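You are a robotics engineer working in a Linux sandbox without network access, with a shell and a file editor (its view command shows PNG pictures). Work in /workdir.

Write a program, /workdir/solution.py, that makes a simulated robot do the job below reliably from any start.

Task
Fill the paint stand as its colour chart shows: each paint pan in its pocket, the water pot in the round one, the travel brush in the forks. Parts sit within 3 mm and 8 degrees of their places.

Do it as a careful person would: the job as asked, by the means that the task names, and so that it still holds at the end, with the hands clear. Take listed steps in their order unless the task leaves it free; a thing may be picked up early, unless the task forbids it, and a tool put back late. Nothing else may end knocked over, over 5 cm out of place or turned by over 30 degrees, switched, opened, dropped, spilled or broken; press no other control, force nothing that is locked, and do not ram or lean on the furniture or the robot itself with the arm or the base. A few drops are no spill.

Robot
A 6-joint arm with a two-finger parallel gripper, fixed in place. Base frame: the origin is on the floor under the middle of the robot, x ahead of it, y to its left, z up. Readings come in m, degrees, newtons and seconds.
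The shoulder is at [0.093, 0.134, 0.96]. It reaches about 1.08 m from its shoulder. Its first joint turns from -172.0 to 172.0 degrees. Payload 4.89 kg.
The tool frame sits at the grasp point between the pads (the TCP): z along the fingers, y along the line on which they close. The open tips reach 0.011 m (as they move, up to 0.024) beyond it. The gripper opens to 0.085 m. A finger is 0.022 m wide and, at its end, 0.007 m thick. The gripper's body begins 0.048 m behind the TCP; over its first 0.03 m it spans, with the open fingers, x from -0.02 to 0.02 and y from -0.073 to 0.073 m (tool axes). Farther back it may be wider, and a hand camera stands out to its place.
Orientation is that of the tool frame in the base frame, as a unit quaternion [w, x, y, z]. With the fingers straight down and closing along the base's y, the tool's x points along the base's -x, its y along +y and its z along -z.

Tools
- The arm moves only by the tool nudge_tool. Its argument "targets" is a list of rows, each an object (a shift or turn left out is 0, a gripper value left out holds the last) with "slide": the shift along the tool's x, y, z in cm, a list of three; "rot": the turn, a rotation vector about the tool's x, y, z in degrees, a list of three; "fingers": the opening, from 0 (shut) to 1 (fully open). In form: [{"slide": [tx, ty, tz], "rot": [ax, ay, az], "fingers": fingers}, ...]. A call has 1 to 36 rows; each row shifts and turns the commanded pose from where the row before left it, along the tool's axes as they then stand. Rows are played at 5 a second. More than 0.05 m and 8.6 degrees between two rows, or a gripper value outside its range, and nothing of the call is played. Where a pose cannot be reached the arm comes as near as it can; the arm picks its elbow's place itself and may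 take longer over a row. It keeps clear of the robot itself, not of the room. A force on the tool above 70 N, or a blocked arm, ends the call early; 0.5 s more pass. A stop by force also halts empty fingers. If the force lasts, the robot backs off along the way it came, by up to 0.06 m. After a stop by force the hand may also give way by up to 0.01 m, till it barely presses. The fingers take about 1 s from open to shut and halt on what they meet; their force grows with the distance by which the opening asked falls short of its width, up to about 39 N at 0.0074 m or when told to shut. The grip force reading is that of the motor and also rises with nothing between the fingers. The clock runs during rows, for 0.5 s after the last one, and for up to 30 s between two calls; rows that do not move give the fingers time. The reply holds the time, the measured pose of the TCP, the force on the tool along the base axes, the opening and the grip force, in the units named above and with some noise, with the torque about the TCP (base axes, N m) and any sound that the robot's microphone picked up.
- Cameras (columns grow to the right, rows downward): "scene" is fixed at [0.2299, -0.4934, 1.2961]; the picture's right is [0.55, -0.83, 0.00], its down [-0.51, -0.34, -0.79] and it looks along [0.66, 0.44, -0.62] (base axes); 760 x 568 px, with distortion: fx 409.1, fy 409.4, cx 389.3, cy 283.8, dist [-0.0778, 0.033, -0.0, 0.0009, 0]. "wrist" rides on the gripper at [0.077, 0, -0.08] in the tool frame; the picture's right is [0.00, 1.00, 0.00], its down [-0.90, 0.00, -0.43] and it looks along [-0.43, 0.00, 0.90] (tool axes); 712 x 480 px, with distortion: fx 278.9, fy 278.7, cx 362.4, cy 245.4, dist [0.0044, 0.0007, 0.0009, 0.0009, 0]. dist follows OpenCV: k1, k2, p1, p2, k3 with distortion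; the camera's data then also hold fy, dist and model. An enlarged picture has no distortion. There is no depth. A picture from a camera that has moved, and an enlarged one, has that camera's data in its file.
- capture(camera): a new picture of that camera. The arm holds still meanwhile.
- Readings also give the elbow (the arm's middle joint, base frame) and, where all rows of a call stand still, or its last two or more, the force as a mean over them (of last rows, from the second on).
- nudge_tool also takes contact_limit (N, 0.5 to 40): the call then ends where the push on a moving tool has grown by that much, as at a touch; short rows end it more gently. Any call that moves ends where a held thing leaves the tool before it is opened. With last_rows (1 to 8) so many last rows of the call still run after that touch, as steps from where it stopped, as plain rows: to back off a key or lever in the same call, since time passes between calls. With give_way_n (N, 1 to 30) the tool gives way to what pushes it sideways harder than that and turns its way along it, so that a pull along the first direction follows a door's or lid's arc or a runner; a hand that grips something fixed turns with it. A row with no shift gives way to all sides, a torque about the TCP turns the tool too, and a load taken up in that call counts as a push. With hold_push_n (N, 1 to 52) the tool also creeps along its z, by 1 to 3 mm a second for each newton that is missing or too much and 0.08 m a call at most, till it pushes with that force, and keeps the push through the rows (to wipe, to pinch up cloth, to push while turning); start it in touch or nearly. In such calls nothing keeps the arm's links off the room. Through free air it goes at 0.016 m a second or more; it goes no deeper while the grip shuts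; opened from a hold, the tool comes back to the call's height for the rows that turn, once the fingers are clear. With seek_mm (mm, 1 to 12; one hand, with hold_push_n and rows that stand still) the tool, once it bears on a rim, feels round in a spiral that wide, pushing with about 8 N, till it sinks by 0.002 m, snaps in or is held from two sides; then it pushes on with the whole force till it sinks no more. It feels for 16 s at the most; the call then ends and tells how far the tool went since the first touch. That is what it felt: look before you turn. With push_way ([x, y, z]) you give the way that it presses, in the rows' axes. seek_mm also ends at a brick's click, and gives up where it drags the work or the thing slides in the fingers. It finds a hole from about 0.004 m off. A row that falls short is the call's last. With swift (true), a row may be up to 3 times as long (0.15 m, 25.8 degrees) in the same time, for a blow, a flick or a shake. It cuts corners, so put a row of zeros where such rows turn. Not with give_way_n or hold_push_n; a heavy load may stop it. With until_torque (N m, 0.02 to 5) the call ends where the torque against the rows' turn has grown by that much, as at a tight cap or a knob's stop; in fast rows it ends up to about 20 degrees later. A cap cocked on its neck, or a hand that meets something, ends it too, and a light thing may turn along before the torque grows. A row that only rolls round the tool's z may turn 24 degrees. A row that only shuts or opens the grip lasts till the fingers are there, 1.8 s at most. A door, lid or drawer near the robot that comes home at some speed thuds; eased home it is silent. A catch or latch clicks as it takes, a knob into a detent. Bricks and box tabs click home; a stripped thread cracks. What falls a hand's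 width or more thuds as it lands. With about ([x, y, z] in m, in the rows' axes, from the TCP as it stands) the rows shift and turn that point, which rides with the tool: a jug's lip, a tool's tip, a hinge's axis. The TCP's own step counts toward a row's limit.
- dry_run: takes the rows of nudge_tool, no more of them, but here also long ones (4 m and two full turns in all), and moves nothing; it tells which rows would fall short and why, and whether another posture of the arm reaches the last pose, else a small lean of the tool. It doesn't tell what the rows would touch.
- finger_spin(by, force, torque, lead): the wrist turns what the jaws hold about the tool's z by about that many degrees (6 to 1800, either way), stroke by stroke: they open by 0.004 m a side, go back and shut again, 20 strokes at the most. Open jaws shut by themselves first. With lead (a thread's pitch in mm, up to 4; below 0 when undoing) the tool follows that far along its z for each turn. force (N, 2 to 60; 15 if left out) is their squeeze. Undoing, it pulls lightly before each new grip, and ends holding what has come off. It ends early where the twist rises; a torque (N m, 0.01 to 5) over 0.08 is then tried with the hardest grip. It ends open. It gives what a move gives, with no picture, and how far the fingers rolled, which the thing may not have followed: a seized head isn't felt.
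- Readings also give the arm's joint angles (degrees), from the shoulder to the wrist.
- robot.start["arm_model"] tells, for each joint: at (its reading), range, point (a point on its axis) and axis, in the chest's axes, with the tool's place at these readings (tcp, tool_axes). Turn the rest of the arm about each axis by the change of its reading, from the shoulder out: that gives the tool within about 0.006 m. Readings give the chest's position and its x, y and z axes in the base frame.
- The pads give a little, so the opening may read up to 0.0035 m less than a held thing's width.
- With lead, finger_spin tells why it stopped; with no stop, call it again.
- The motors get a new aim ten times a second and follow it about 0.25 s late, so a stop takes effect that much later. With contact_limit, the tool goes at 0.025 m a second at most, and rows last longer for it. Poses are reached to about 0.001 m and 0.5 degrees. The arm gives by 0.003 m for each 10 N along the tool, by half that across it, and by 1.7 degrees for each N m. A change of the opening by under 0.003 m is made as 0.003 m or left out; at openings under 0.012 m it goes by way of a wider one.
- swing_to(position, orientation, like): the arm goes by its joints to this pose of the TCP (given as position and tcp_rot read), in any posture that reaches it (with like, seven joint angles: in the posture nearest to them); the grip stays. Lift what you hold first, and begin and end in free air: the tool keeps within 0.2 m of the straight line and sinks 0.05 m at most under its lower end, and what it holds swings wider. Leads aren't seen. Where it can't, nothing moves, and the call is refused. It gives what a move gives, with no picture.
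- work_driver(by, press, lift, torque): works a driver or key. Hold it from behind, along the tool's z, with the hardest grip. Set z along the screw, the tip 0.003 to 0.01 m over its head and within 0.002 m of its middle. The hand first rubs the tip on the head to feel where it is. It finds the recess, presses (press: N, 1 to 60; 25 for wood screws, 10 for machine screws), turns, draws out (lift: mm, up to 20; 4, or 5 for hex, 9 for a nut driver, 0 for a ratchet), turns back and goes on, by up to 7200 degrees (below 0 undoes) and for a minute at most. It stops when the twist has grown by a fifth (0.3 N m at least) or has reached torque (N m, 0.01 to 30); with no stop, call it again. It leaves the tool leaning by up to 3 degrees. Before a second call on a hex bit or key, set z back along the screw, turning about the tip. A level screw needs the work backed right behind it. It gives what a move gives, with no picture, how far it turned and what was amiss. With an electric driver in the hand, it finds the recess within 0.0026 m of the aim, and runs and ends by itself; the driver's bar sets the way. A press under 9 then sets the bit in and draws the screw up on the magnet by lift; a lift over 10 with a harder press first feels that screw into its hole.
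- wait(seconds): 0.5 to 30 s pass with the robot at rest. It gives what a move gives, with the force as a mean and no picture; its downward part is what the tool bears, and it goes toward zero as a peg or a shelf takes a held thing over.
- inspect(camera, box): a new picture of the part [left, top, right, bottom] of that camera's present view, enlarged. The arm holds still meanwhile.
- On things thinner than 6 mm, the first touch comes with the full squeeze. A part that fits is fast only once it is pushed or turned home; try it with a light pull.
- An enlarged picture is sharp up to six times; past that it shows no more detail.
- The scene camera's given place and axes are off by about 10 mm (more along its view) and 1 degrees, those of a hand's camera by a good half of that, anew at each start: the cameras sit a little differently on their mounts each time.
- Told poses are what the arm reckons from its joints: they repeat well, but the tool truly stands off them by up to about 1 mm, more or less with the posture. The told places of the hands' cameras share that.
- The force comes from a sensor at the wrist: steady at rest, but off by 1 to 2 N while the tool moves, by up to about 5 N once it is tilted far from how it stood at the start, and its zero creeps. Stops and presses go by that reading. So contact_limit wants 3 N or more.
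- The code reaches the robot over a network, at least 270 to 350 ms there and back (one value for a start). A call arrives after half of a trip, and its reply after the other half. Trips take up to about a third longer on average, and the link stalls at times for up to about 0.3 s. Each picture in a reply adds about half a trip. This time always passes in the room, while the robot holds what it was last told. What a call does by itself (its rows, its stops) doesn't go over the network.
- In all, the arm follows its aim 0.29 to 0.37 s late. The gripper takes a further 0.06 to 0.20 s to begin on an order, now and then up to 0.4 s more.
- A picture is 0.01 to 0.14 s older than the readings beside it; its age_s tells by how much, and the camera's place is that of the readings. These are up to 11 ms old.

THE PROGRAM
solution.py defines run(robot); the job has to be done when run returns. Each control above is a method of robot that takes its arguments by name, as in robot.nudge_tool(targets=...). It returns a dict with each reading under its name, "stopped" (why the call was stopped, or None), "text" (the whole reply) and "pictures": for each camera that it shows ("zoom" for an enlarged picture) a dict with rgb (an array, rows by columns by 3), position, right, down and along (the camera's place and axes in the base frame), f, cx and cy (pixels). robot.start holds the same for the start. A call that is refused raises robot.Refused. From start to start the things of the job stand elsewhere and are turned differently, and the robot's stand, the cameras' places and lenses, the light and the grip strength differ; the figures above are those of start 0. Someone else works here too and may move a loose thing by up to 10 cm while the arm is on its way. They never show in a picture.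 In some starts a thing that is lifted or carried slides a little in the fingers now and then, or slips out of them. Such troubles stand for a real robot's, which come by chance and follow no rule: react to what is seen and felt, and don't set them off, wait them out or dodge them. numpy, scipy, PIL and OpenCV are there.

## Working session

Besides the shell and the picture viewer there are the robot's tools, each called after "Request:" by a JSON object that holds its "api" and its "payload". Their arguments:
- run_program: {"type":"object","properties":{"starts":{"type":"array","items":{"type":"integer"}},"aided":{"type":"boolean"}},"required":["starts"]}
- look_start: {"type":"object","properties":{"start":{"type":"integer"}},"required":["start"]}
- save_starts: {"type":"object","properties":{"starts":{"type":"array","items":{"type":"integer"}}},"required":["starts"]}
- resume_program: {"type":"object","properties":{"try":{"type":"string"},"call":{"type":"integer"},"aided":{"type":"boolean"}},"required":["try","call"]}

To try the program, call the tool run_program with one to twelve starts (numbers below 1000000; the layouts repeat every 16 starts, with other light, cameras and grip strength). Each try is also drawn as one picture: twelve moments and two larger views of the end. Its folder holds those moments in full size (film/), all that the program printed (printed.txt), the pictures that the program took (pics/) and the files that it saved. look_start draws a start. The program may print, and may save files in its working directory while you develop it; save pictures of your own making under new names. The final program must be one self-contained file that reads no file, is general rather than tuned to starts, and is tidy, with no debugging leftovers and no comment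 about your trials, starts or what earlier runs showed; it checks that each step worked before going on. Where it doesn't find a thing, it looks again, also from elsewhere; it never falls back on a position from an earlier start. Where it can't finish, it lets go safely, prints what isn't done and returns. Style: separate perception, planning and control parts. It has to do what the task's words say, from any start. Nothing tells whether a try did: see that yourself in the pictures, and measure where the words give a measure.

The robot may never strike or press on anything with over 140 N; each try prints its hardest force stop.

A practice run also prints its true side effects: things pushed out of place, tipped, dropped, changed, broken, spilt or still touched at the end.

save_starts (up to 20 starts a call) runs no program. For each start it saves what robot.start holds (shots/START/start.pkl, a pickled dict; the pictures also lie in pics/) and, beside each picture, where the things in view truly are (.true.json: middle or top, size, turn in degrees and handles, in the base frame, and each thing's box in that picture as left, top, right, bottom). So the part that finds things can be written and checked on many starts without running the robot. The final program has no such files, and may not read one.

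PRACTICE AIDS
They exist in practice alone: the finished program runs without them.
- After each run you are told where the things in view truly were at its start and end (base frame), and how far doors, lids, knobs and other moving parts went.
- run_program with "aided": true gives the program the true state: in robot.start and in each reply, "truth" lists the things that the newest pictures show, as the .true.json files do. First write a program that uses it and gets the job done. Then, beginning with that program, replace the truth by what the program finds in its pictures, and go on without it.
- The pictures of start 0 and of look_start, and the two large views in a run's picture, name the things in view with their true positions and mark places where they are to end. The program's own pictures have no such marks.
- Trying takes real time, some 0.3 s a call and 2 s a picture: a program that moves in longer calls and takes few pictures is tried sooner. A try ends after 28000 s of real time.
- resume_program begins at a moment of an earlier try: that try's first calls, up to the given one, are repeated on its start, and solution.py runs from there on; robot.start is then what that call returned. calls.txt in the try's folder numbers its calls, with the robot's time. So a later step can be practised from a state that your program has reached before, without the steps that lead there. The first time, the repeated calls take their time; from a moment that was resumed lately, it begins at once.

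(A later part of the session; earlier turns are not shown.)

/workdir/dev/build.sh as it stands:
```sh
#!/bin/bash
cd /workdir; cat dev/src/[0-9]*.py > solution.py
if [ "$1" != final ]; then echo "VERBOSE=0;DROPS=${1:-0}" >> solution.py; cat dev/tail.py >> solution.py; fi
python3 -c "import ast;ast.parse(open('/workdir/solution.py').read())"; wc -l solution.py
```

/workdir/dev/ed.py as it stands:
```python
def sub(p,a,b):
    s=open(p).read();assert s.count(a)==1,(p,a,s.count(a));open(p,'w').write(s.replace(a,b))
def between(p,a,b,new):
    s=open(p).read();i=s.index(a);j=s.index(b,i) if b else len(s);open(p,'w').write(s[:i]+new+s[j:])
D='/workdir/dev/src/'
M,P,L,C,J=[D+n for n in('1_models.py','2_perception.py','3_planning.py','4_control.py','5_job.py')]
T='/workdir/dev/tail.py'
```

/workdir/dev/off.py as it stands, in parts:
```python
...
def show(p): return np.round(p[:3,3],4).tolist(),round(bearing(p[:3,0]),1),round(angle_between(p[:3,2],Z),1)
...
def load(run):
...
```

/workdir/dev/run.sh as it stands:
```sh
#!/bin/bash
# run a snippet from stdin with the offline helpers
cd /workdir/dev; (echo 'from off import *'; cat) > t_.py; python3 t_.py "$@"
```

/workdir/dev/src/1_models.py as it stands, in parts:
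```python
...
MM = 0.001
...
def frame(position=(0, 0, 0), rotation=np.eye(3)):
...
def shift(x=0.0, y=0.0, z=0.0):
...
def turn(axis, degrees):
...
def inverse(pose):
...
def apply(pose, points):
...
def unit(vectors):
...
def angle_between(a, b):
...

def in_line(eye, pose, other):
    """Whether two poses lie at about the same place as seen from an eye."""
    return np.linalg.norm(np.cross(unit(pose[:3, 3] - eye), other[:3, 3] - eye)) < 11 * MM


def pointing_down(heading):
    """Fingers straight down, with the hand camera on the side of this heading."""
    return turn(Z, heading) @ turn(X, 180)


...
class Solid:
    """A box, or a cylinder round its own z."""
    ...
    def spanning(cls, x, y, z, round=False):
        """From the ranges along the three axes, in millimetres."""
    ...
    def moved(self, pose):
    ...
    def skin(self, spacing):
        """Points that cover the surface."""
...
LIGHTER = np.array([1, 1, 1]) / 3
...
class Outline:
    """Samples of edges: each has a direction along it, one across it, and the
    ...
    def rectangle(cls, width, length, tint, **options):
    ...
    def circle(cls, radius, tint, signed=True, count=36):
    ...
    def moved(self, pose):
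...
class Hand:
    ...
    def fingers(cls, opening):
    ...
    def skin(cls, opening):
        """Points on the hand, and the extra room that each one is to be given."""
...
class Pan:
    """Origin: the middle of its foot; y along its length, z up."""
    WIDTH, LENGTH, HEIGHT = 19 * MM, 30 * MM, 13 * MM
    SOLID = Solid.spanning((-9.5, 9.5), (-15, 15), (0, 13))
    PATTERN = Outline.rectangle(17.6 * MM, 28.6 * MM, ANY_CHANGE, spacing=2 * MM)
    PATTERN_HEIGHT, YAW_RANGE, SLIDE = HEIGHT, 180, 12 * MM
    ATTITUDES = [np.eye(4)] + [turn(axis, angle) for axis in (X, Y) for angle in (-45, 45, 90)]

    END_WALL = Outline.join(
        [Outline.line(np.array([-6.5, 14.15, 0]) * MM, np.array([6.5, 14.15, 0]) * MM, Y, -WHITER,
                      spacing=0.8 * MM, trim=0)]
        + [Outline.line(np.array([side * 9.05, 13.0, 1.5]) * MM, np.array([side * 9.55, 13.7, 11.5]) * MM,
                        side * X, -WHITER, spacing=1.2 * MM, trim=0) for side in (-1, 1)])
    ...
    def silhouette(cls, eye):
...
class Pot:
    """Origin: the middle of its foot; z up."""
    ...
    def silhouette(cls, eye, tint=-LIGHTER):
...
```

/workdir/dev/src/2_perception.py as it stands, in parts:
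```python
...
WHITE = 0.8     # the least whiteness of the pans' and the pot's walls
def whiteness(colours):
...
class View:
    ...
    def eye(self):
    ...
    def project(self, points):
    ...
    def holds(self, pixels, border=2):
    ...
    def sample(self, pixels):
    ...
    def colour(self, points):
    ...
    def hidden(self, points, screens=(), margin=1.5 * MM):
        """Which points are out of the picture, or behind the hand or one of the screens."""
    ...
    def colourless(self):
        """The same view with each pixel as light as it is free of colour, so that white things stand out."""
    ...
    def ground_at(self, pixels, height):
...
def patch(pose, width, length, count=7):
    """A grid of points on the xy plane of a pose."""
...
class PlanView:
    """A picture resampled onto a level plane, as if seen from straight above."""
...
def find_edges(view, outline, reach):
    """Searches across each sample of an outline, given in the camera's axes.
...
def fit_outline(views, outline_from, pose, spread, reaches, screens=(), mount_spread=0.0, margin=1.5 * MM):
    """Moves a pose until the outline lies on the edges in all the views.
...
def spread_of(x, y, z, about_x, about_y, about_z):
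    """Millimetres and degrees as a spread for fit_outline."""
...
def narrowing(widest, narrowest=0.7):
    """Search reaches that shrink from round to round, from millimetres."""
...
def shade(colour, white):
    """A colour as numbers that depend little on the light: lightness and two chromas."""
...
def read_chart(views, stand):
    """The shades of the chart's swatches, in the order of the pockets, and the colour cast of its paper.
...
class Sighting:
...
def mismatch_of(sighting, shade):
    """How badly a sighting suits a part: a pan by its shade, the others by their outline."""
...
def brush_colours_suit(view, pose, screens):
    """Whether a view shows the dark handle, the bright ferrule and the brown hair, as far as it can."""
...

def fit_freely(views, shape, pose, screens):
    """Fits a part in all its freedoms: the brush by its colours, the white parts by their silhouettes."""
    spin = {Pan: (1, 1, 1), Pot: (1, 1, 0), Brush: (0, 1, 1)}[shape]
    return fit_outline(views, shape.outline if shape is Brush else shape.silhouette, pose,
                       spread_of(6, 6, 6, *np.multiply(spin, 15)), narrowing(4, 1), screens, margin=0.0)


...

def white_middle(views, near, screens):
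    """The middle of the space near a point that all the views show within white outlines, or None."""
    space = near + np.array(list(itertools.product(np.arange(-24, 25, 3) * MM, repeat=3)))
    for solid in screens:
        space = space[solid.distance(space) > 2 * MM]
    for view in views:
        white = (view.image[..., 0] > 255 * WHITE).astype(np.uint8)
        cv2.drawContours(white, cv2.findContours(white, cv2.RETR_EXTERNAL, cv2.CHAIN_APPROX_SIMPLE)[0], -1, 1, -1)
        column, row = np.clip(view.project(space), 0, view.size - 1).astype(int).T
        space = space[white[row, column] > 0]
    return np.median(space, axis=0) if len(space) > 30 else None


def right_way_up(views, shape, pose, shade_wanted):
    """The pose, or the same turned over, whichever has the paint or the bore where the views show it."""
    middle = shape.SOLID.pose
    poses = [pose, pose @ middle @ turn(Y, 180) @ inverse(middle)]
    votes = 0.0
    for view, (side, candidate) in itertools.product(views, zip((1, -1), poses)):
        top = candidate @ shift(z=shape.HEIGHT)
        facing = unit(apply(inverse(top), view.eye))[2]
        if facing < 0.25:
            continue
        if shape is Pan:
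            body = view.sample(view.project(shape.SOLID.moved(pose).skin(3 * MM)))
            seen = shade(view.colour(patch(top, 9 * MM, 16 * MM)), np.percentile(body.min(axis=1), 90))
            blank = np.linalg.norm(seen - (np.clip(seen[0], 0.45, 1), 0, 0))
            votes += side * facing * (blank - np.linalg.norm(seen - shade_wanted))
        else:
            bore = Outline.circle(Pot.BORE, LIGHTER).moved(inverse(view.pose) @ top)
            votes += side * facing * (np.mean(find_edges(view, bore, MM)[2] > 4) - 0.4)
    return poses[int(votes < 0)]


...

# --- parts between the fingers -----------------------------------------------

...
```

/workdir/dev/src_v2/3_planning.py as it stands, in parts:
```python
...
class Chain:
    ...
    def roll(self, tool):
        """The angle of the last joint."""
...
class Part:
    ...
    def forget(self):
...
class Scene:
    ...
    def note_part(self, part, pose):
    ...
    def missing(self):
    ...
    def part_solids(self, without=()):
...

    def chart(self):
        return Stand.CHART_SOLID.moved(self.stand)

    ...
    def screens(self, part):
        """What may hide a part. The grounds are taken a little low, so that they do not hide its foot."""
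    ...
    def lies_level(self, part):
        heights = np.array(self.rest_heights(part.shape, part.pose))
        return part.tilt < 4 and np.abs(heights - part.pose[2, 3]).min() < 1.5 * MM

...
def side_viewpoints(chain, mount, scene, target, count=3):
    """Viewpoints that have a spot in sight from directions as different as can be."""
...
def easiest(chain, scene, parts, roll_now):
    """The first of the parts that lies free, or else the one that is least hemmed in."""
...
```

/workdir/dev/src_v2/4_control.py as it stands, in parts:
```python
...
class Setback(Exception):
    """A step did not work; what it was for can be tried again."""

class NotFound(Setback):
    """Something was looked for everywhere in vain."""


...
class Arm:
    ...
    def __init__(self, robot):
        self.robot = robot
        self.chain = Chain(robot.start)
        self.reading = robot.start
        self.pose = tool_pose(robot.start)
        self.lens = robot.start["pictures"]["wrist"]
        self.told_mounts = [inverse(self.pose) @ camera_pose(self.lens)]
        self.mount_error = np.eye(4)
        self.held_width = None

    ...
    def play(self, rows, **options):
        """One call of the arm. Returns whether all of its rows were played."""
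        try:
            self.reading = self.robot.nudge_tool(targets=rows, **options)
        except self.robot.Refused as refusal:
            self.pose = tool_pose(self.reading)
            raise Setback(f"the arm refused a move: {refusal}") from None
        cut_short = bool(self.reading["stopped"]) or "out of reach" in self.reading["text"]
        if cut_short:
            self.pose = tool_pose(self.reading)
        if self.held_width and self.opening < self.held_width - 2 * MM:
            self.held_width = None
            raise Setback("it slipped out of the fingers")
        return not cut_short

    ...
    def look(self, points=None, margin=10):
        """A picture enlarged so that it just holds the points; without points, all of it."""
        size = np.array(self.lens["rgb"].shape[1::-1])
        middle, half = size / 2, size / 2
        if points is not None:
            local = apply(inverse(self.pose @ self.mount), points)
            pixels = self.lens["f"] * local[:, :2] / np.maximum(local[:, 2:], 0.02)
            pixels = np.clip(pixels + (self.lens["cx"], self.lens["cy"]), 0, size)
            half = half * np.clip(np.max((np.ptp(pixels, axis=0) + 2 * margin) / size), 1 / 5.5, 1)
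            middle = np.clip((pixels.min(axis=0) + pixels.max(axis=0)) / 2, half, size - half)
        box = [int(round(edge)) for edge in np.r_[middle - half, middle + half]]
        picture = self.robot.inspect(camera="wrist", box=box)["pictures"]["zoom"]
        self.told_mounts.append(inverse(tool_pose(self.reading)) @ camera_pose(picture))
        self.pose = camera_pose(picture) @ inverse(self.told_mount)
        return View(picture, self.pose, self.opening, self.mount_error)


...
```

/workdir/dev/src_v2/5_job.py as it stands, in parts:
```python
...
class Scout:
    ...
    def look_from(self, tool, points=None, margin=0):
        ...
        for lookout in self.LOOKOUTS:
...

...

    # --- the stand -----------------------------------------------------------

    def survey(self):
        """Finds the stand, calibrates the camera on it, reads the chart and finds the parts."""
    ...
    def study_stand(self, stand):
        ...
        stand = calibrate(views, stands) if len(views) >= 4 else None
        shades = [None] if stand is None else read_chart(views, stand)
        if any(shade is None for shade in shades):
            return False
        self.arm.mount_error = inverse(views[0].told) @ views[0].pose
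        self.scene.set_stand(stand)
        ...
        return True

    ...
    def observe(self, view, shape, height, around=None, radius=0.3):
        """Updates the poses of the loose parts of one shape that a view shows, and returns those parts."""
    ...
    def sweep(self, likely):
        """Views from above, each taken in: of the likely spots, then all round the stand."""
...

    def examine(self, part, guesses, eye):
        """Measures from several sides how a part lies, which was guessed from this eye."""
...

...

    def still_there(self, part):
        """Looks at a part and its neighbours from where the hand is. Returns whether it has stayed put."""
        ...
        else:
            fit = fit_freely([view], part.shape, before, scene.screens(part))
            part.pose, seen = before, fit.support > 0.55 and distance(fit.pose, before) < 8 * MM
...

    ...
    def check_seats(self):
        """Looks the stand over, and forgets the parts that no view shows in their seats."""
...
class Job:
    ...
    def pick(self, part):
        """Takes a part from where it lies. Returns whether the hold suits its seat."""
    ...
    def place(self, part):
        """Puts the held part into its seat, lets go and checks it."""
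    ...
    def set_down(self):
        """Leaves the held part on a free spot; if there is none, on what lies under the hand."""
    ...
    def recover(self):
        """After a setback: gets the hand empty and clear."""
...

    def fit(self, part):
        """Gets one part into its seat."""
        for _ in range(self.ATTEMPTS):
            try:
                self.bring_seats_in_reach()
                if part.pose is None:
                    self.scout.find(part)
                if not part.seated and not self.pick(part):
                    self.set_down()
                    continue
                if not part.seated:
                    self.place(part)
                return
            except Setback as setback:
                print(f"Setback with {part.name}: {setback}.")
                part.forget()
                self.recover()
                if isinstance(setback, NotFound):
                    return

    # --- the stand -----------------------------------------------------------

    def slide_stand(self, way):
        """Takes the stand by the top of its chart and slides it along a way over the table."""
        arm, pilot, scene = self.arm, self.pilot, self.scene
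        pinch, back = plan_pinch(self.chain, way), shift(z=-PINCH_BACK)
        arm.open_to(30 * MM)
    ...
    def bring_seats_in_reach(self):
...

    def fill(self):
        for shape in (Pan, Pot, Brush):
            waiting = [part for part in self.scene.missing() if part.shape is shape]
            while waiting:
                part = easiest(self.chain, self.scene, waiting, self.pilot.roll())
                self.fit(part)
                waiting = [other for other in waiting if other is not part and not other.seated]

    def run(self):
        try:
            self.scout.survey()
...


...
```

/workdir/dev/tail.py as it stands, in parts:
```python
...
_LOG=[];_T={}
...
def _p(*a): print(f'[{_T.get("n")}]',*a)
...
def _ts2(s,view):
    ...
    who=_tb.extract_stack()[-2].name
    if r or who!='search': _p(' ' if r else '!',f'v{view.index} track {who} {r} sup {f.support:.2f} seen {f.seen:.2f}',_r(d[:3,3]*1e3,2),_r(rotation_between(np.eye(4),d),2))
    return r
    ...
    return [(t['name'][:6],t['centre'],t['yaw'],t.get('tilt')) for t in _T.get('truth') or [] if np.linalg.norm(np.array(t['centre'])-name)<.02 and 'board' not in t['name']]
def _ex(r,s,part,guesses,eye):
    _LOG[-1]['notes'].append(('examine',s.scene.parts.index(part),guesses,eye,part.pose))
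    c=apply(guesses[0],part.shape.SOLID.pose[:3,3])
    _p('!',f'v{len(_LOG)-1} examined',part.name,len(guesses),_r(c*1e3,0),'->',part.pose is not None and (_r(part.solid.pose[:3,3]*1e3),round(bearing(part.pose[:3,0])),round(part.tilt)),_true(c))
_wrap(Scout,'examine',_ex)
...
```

```bash
cd /workdir && grep -n -B6 -A8 "Setback with the travel brush: there" runs/013_start17/log.txt | cut -c1-200; dev/run.sh <<'E'
L,view,scene=load('013_start17')
for i in (8,9,100,130,134,135,136):
    p=scene(i).parts[11].pose;print(i,None if p is None else show(p))
E
```

```text
139-[380]   v132 track locate_stand True sup 0.81 seen 0.63 [-0.05, 0.03, -0.03] [-0.12, -0.13, -0.03]
140-[382]   v133 in hand [-0.28, 0.08, 0.32] [-0.1, -0.5, -0.0]
141-[383]   v134 track locate_stand True sup 0.94 seen 0.57 [-0.09, -0.02, 0.2] [-0.13, 0.17, -0.0]
142-[385]   left -0.99 - 0 [2.9, 0.7, 2.1] False
143-[388]   v135 track place True sup 0.92 seen 0.37 [-0.27, -0.26, -0.21] [-0.15, 0.12, -0.04]
144-[388]   v135 sits the water pot [0.2, -0.4, 0.0] 0.0 True sup 0.78 seen 1.00
145:Setback with the travel brush: there is no room or reach to take it.
146-[392]   v136 track sweep True sup 0.93 seen 0.72 [0.02, 0.17, -0.04] [0.01, 0.09, -0.0]
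147-[398] ! v139 examined the travel brush 1 [828.0, -347.0, 781.0] -> ([828.3, -345.8, 781.5], -90, 0) [('travel', [0.828, -0.346, 0.782], -90.0, 6)]
148-[398] t=1061.8 the travel brush [828.3, -326.9, 781.5] yaw -90.3 tilt 0.0 direct True hold 9/0.0 roll 0 open 19 cost 0.4
149-[402] t=1075.3 the travel brush [828.3, -327.2, 781.4] yaw -90.2 tilt 0.0 direct True hold 9/0.0 roll 0 open 19 cost 0.0
150-[405] ! TEST DROP the travel brush at [0.7386, -0.2067, 0.847]
151-Setback with the travel brush: it slipped out of the fingers.
152-[411]   v141 track sweep True sup 0.92 seen 0.69 [0.09, 0.13, 0.0] [-0.04, 0.05, 0.01]
153-[417] ! v144 examined the travel brush 1 [788.0, -297.0, 781.0] -> ([792.1, -302.8, 769.7], -89, 0) [('travel', [0.792, -0.303, 0.771], -89.0, 9)]
8 None
9 ([0.8283, -0.3276, 0.7814], np.float64(-90.2), np.float64(0.0))
100 ([0.7628, 0.0044, 0.7524], np.float64(-0.5), np.float64(0.0))
130 ([0.7628, 0.0044, 0.7524], np.float64(-0.5), np.float64(0.0))
134 ([0.7628, 0.0044, 0.7524], np.float64(-0.5), np.float64(0.0))
135 ([0.7628, 0.0044, 0.7524], np.float64(-0.5), np.float64(0.0))
136 None
```

```bash
cd /workdir/dev && python3 - <<'E'
from ed import *
between(P,'def fit_freely','def white_middle','''def fit_freely(views, shape, poses, screens):
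    """The best fit from several first guesses: of the brush by its edges, of a white part by its silhouette."""
    spin = {Pan: (15, 15, 15), Pot: (15, 15, 0), Brush: (0, 15, 15)}[shape]
    fits = [fit_outline(views, shape.outline if shape is Brush else shape.silhouette, pose,
                        spread_of(6, 6, 6, *spin), narrowing(4, 1), screens, margin=0.0) for pose in poses]
    return max(fits, key=lambda fit: fit.contrast * np.sqrt(fit.seen))


def white_spots(view, table, screens, paints):
    """Points near which a view shows something white that is not known, the stoutest first.

    screens: the known things that have white on them. paints: their parts that are not white."""
    plan = PlanView(view, table, 1.5 * MM)
    white = (whiteness(plan.image) > WHITE) & (plan.image.max(axis=-1) > 90) & plan.seen
    points = plan.points[white]
    white[white] = ~view.hidden(points, screens, 3 * MM) | (view.hidden(points, paints, 0.0) & ~view.hidden(points))
    depth = cv2.distanceTransform(white.astype(np.uint8), cv2.DIST_L2, 3) * plan.cell
    count, labels = cv2.connectedComponents((depth > 2 * MM).astype(np.uint8))
    spots = sorted((labels == k for k in range(1, count)), key=lambda spot: -depth[spot].max())
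    return [view.ground_at(view.project(plan.points[spot]), table + 18 * MM).mean(axis=0)
            for spot in spots if 20 < spot.sum() * (plan.cell / MM) ** 2 < 2500]


''')
between(P,'def right_way_up','# --- parts between the fingers','''def right_way_up(views, shape, pose, chart):
    """A sighting at this pose or turned over, whichever has the paint or the bore where the views show it.

    It has a shade if the paint lies open to one of the views. chart: the shades of all paints."""
    middle = shape.SOLID.pose
    sightings = [Sighting(pose, 1.0), Sighting(pose @ middle @ turn(Y, 180) @ inverse(middle), 1.0)]
    votes = 0.0
    for view, (side, sighting) in itertools.product(views, zip((1, -1), sightings)):
        top = sighting.pose @ shift(z=shape.HEIGHT)
        facing = unit(apply(inverse(top), view.eye))[2]
        if facing > 0.25 and shape is Pan:
            body = view.sample(view.project(shape.SOLID.moved(pose).skin(3 * MM)))
            seen = shade(view.colour(patch(top, 9 * MM, 16 * MM)), np.percentile(body.min(axis=1), 90))
            blank = np.linalg.norm(seen - (np.clip(seen[0], 0.45, 1), 0, 0))
            votes += side * facing * (blank - np.linalg.norm(seen - chart, axis=1).min())
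            sighting.shade = seen if facing > 0.7 else sighting.shade
        elif facing > 0.25:
            bore = Outline.circle(Pot.BORE, LIGHTER).moved(inverse(view.pose) @ top)
            votes += side * facing * (np.mean(find_edges(view, bore, MM)[2] > 4) - 0.4)
    return sightings[int(votes < 0)]


def see_fallen_white(views, shape, near, chart, screens):
    """A sighting of a pan or the pot that lies near a point, out of views from several sides; or None."""
    plain = [view.colourless() for view in views]
    middle = white_middle(plain, near, screens)
    if middle is None:
        return None
    fit = fit_freely(plain, shape, [frame(middle) @ turn(Z, yaw) @ attitude @ inverse(shape.SOLID.pose)
                                    for yaw in range(0, 180, 30) for attitude in shape.ATTITUDES], screens)
    return right_way_up(views, shape, fit.pose, chart) if fit.support > 0.7 and fit.seen > 0.4 else None


def see_fallen_brush(views, near, eye, screens):
    """The same for the brush, which was seen from an eye at about this pose."""
    fit = fit_freely(views, Brush, [frame(depth * MM * unit(near[:3, 3] - eye)) @ near @ turn(Y, tilt)
                                    for depth in range(-28, 29, 7) for tilt in (0, -10, 10, -20, 20)], screens)
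    suits = any(brush_colours_suit(view, fit.pose, screens) for view in views)
    return Sighting(fit.pose, fit.support) if suits and fit.support > 0.65 and fit.seen > 0.4 else None


''')
between(M,'def in_line','def pointing_down','')
sub(M,"    PATTERN = Outline.rectangle(17.6","    PAINT_SOLID = Solid.spanning((-7, 7), (-12, 12), (12, 13))\n    PATTERN = Outline.rectangle(17.6")
sub(C,"        self.mount_error = np.eye(4)\n","        self.mount_error, self.cast = np.eye(4), np.ones(3)\n")
sub(C,"self.opening, self.mount_error)","self.opening, self.mount_error, self.cast)")
between(J,"        shades = [None] if stand is None","        self.arm.mount_error = inverse","""        chart = None if stand is None else read_chart(views, stand)
        if chart is None:
            return False
        shades, self.arm.cast = chart
""")
between(J,"    def examine","    def still_there",'''    def examine(self, part, near, eye):
        """Measures from several sides how a part lies, which may be at about this pose as seen from an eye."""
        scene, shape = self.scene, part.shape
        middle, size = apply(near, shape.SOLID.pose[:3, 3]), 2 * shape.SOLID.half.max() + 0.05
        tools = side_viewpoints(self.chain, self.arm.mount, scene, middle)
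        if len(tools) < 2:
            return
        views = [self.look_from(tool, patch(frame(middle), size, size, 3)) for tool in tools]
        sighting = (see_fallen_brush(views, near, eye, scene.screens(part)) if shape is Brush
                    else see_fallen_white(views, shape, middle, scene.shades(), scene.screens(part)))
        if sighting is None:
            return
        if sighting.shade is not None:
            part = min((other for other in scene.missing() if other.shape is Pan),
                       key=lambda other: mismatch_of(sighting, other.shade), default=part)
        scene.note_part(part, sighting.pose)
        if scene.lies_level(part):
            self.observe(views[-1], shape, part.pose[2, 3], middle, size)

    def find(self, part):
        """Looks for a part, however it lies."""
        scene, tried = self.scene, []
        part.forget()
        for view in self.sweep([self.arm.pose[:3, 3]]):
            if part.pose is not None and not part.seated:
                self.examine(part, part.pose, view.eye)
            if part.pose is None and part.shape is not Brush:
                for spot in white_spots(view, scene.table, [scene.chart()] + scene.part_solids(), scene.paints())[:3]:
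                    if part.pose is None and all(np.linalg.norm(spot - other) > 20 * MM for other in tried):
                        tried.append(spot)
                        self.examine(part, frame(spot) @ inverse(part.shape.SOLID.pose), view.eye)
            if part.pose is not None:
                return
        raise NotFound("it is not found anywhere")

''')
sub(J,"fit = fit_freely([view], part.shape, before, scene.screens(part))","fit = fit_freely([view if part.shape is Brush else view.colourless()], part.shape, [before],\n                             scene.screens(part))")
sub(L,'''    def chart(self):''','''    def paints(self):
        return [Pan.PAINT_SOLID.moved(part.pose) for part in self.parts
                if part.shape is Pan and part.pose is not None and part.tilt < 30]

    def shades(self):
        return np.array([part.shade for part in self.parts if part.shape is Pan])

    def chart(self):''')
sub(L,"return part.tilt < 4 and np.abs(heights - part.pose[2, 3]).min() < 1.5 * MM","return part.tilt < 5 and np.abs(heights - part.pose[2, 3]).min() < 2.2 * MM")
sub(C,'''class NotFound(Setback):''','''class Slip(Setback):
    """What was held has left the fingers."""


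class NotFound(Setback):''')
sub(C,'raise Setback("it slipped out of the fingers")','raise Slip("it slipped out of the fingers")')
between(J,"    def fit(self, part):","    # --- the stand -----------------------------------------------------------\n\n    def slide",'''    def fit(self, part):
        """Gets one part into its seat."""
        fell = False
        for _ in range(self.ATTEMPTS):
            try:
                if fell:
                    self.scout.check_seats()
                    fell = False
                self.bring_seats_in_reach()
                if part.pose is None:
                    self.scout.find(part)
                if not part.seated and not self.pick(part):
                    self.set_down()
                    continue
                if not part.seated:
                    self.place(part)
                return
            except Setback as setback:
                print(f"Setback with {part.name}: {setback}.")
                part.forget()
                self.recover()
                fell = isinstance(setback, Slip)
                if isinstance(setback, NotFound):
                    return

''')
between(J,"    def fill(self):","    def run(self):",'''    def fill(self):
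        """Tries each missing part once: the pans, then the pot, then the brush."""
        tried = []
        while waiting := [part for part in self.scene.missing() if part not in tried]:
            waiting = [part for part in waiting if part.shape is waiting[0].shape]
            part = easiest(self.chain, self.scene, waiting, self.pilot.roll())
            self.fit(part)
            tried.append(part)

''')
sub(T,'''def _ex(r,s,part,guesses,eye):
    _LOG[-1]['notes'].append(('examine',s.scene.parts.index(part),guesses,eye,part.pose))
    c=apply(guesses[0],part.shape.SOLID.pose[:3,3])
    _p('!',f'v{len(_LOG)-1} examined',part.name,len(guesses),_r''','''def _ex(r,s,part,near,eye):
    _LOG[-1]['notes'].append(('examine',s.scene.parts.index(part),[near],eye,part.pose))
    c=apply(near,part.shape.SOLID.pose[:3,3])
    _p('!',f'v{len(_LOG)-1} examined',part.name,_r''')
sub(T,"if r or who!='search':","if r or who!='sweep':")
E
cat > /workdir/dev/t6.py <<'E'
from off import *
NAMES='yellow red purple teal brown orange pink blue green black water travel'.split()
for run in sys.argv[1:]:
  L,view,scene=load(run)
  for i,e in enumerate(L):
    for n in e['notes']:
      if n[0]!='examine': continue
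      k=n[1];sc=scene(i);part=sc.parts[k];g=apply(n[2][0],part.shape.SOLID.pose[:3,3])
      tr=[t for t in e['truth'] or [] if t['name'].startswith(NAMES[k]) and np.linalg.norm(np.array(t['centre'])-g)<.025]
      views=[view(j) for j in range(i-2,i+1)]
      if not all(v.holds(v.project(g[None]))[0] for v in views): continue
      if k!=11:
        v=view(i-3)
        if np.linalg.norm(v.eye-n[3])<1e-4:
          part.pose=None;sp=white_spots(v,sc.table,[sc.chart()]+sc.part_solids(),sc.paints())
          t=[t for t in L[i-3]['truth'] if t['name'].startswith(NAMES[k])]
          print(run[4:],i-3,NAMES[k],'spots',[np.round((s-(t[0]['centre'] if t else 0))*1e3).astype(int).tolist() for s in sp],t and t[0]['tilt'])
        if not tr: continue
      s=see_fallen_brush(views,n[2][0],n[3],sc.screens(part)) if k==11 else see_fallen_white(views,part.shape,g,sc.shades(),sc.screens(part))
      c=s and apply(s.pose,part.shape.SOLID.pose[:3,3])
      print('    ',run[4:],i,NAMES[k],'true',[(t['yaw'],t['tilt']) for t in tr],'got',s and (np.round((c-(tr[0]['centre'] if tr else 0))*1e3,1).tolist(),round(angle_between(s.pose[:3,2],Z)),s.shade is not None and NAMES[np.linalg.norm(sc.shades()-s.shade,axis=1).argmin()]),flush=True)
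E
cd /workdir/dev; (python3 t6.py 013_start17 013_start18 013_start20 > /tmp/o1 2>&1 & python3 t6.py 013_start28 > /tmp/o2 2>&1; wait); cat /tmp/o1 /tmp/o2 | sed 's/start//' | cut -c1-150
```

```text
17 20 purple spots [[1, -4, -5]] 180
     17 23 purple true [(155.0, 180)] got ([0.5, -0.6, -0.6], 178, False)
17 24 purple spots [[183, -217, -5], [222, -107, -5], [189, -169, -5]] 180
17 28 purple spots [[1, 1, -5]] 180
     17 31 purple true [(155.0, 180)] got ([0.5, -0.6, -0.5], 178, False)
17 35 purple spots [[-255, -248, -5]] 180
17 42 purple spots [] 180
17 46 purple spots [[4, -1, -5]] 180
     17 49 purple true [(155.0, 180)] got ([0.6, -0.6, -0.7], 178, False)
17 50 purple spots [] 180
17 57 purple spots [[1, 1, -5]] 180
     17 60 purple true [(155.0, 180)] got ([0.4, -0.6, -0.6], 178, False)
17 61 purple spots [[0, -1, -5], [142, 241, -5]] 180
     17 64 purple true [(155.0, 180)] got ([0.4, -0.7, -0.5], 178, False)
17 66 purple spots [[5, 2, -14]] 89
     17 69 purple true [(155.0, 89)] got ([0.6, -0.6, -0.9], 88, False)
17 71 purple spots [] 0
     17 74 purple true [(155.0, 0)] got ([0.4, -0.0, 0.6], 2, 'purple')
17 76 purple spots [[138, 239, -5]] 0
     17 79 purple true [(157.0, 0)] got ([0.1, -0.7, 0.5], 1, 'purple')
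17 96 orange spots [[-125, 62, -8], [-135, 53, -8], [-9, 8, -8]] 0
     17 99 orange true [(48.0, 0)] got ([-0.2, -0.9, 0.7], 1, 'orange')
17 112 blue spots [[-11, -6, -5]] 0
     17 115 blue true [(111.0, 0)] got ([0.3, -0.5, 0.3], 1, 'blue')
     17 139 travel true [(-90.0, 6)] got ([0.3, 0.2, -0.6], 0, False)
     17 144 travel true [(-89.0, 9)] got ([0.1, 0.4, -1.3], 0, False)
18 10 yellow spots [] 0
     18 13 yellow true [(-133.0, 0)] got ([1.0, -0.2, 1.9], 3, 'yellow')
18 21 purple spots [] 0
     18 24 purple true [(-76.0, 0)] got ([0.7, 0.3, 1.4], 4, 'purple')
18 41 pink spots [[-1, 0, 9], [166, 169, 9]] 89
     18 44 pink true [(-59.0, 89)] got ([0.5, -0.3, 1.4], 89, False)
18 46 pink spots [[-5, 6, -4]] 0
     18 49 pink true [(-58.0, 0)] got ([0.1, 0.2, 1.6], 1, 'pink')
18 51 pink spots [[4, -4, -7]] 89
     18 54 pink true [(-58.0, 89)] got ([-0.2, -0.1, 0.6], 88, False)
18 72 red spots [] 0
     18 75 red true [(160.0, 0)] got ([0.0, -0.3, 1.8], 2, 'red')
18 93 water spots [[-6, -7, -16], [305, 213, -16]] 90
18 97 water spots [[284, -70, -16], [284, -110, -16], [324, 142, -16]] 90
18 101 water spots [[321, 322, -16], [329, 365, -16], [294, 360, -16]] 90
18 105 water spots [[6, -2, -16]] 90
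     18 108 water true [(-104.0, 90)] got ([0.4, -0.4, 0.2], 90, False)
     18 119 travel true [(-16.0, 15)] got ([-0.9, -0.0, -0.1], 0, False)
20 20 red spots [] 0
     20 23 red true [(0.0, 0)] got ([0.6, -0.3, 1.6], 2, 'red')
20 35 pink spots [[-1, 0, 9], [180, 251, 9], [167, 94, 9], [208, 221, 9]] 89
     20 38 pink true [(168.0, 89)] got ([-0.0, -1.2, 1.5], 88, False)
20 40 pink spots [] 0
     20 43 pink true [(168.0, 0)] got ([0.1, -0.5, 1.9], 1, 'pink')
20 45 pink spots [] 0
     20 48 pink true [(168.0, 0)] got ([0.6, -1.2, 1.8], 2, 'pink')
20 60 green spots [[177, 122, -4], [149, -148, -4]] 0
     20 63 green true [(-100.0, 0)] got ([0.6, -1.1, 1.8], 2, 'green')
20 65 green spots [] 0
     20 68 green true [(-100.0, 0)] got ([0.6, -1.3, 1.8], 2, 'green')
20 80 orange spots [] 0
     20 83 orange true [(-97.0, 0)] got ([0.6, -1.2, 1.6], 2, 'orange')
20 101 water spots [[16, -1, -17], [114, -43, -17]] 0
     20 104 water true [(-69.0, 0)] got ([-0.3, -0.6, 1.2], 0, False)
     20 114 travel true [(-58.0, 3)] got ([0.2, 0.6, 0.1], 0, False)
20 124 yellow spots [] 18
     20 127 yellow true [(96.0, 18)] got ([-0.2, -0.2, 0.9], 17, 'yellow')
20 128 yellow spots [[150, 131, -5]] 18
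     20 131 yellow true [(96.0, 18)] got ([-0.2, -0.2, 0.8], 20, 'yellow')
20 132 yellow spots [[150, 131, -5]] 18
     20 135 yellow true [(96.0, 18)] got ([-0.2, -0.2, 0.9], 20, 'yellow')
28 20 purple spots [[11, 11, -7]] 89
     28 23 purple true [(-61.0, 89)] got ([-0.2, -0.3, 0.3], 89, False)
28 25 purple spots [] 0
     28 28 purple true [(-31.0, 0)] got ([0.1, 0.1, 1.5], 3, 'purple')
28 35 yellow spots [[3, -1, -7]] 180
     28 38 yellow true [(76.0, 180)] got ([-0.2, 0.1, 0.6], 180, False)
28 40 yellow spots [[0, 0, -4]] 180
28 44 yellow spots [[0, 0, -4], [198, 209, -4]] 180
     28 47 yellow true [(106.0, 180)] got ([-0.5, 0.0, -0.2], 172, False)
28 49 yellow spots [[3, -1, -7]] 89
     28 52 yellow true [(165.0, 89)] got ([0.4, -0.3, 0.4], 88, False)
28 54 yellow spots [[1, 0, -7]] 89
     28 57 yellow true [(165.0, 89)] got ([-0.0, -0.2, 0.2], 88, False)
28 59 yellow spots [] 0
     28 62 yellow true [(165.0, 0)] got ([-0.4, -0.1, 1.2], 2, 'yellow')
28 64 yellow spots [[5, -1, -10]] 85
     28 67 yellow true [(-134.0, 85)] got ([-0.4, -0.4, -0.6], 85, 'yellow')
28 70 red spots [[5, -1, -10]] 89
     28 73 red true [(-59.0, 89)] got ([-0.1, -0.2, 0.8], 88, False)
28 75 red spots [[1, -1, -7]] 89
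     28 78 red true [(31.0, 89)] got ([-0.2, -0.2, 0.6], 90, False)
28 80 red spots [] 0
     28 83 red true [(-31.0, 0)] got ([-0.1, -0.0, 1.4], 3, 'red')
28 129 water spots [[1, -3, -5], [201, 171, -5], [224, 214, -5]] 45
     28 132 water true [(-51.0, 45)] got ([0.1, 0.0, 0.4], 45, False)
28 134 water spots [[0, -6, -5], [211, 163, -5]] 45
28 138 water spots [[2, -3, -5], [272, 57, -5], [312, 57, -5]] 45
     28 141 water true [(-51.0, 45)] got ([0.0, 0.1, 0.4], 44, False)
28 145 water spots [[4, 1, -5], [-218, -34, -5]] 45
28 152 water spots [[247, 278, -5], [210, 172, -5], [231, 213, -5], [0, 2, -5], [246, 226, -5]] 45
28 156 water spots [[-9, -2, -5]] 45
28 164 water spots [] 45
28 172 water spots [] 45
28 180 water spots [] 45
     28 192 travel true [] got None
     28 198 travel true [] got None
     28 203 travel true [] got None
     28 210 travel true [] got None
     28 215 travel true [] got None
     28 219 travel true [] got None
     28 225 travel true [] got None
     28 230 travel true [] got None
     28 234 travel true [] got None
     28 241 travel true [] got None
     28 244 travel true [] got None
     28 251 travel true [(-90.0, 7)] got ([0.1, 0.6, 0.8], 0, False)
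     28 256 travel true [(4.0, 8)] got ([-1.7, 0.2, 0.1], 0, False)
28 268 water spots [[2, -6, -5]] 45
28 272 water spots [[-10, 0, -5]] 45
28 279 water spots [[4, 1, -5], [-219, -35, -5]] 45
28 286 water spots [[247, 278, -5], [211, 172, -5], [231, 213, -5], [-1, 1, -5], [247, 227, -5]] 45
28 290 water spots [[2, -2, -5], [272, 57, -5], [312, 58, -5]] 45
     28 293 water true [(-52.0, 45)] got ([-0.2, -0.2, 0.7], 45, False)
28 295 water spots [[9, -2, -14]] 0
     28 298 water true [(-118.0, 0)] got ([0.1, -0.2, 0.6], 1, False)
```

```bash
cd /workdir/dev && python3 - <<'E'
from ed import *
sub(J,'''            part = min((other for other in scene.missing() if other.shape is Pan),
                       key=lambda other: mismatch_of(sighting, other.shade), default=part)
''','''            part = min(scene.pans(), key=lambda pan: mismatch_of(sighting, pan.shade))
''')
between(L,"    def paints(self):","    def chart(self):",'''    def pans(self):
        return [part for part in self.parts if part.shape is Pan]

    def paints(self):
        return [Pan.PAINT_SOLID.moved(pan.pose) for pan in self.pans() if pan.pose is not None and pan.tilt < 30]

    def shades(self):
        return np.array([pan.shade for pan in self.pans()])

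''')
E
cat > /workdir/dev/verdict.py <<'E'
"""usage: paste nothing; reads runs/RUN*/ result text if saved"""
import glob,sys,os
for d in sorted(glob.glob(f'/workdir/runs/{sys.argv[1]}*')): print(d,os.listdir(d))
E
./build.sh 0; python3 verdict.py 013_start17
```

```text
2232 solution.py
/workdir/runs/013_start17 ['log.txt', 'film', 'calls.txt', 'solution.py', 'printed.txt', 'pics', 'log.pkl', 'film.png']
```

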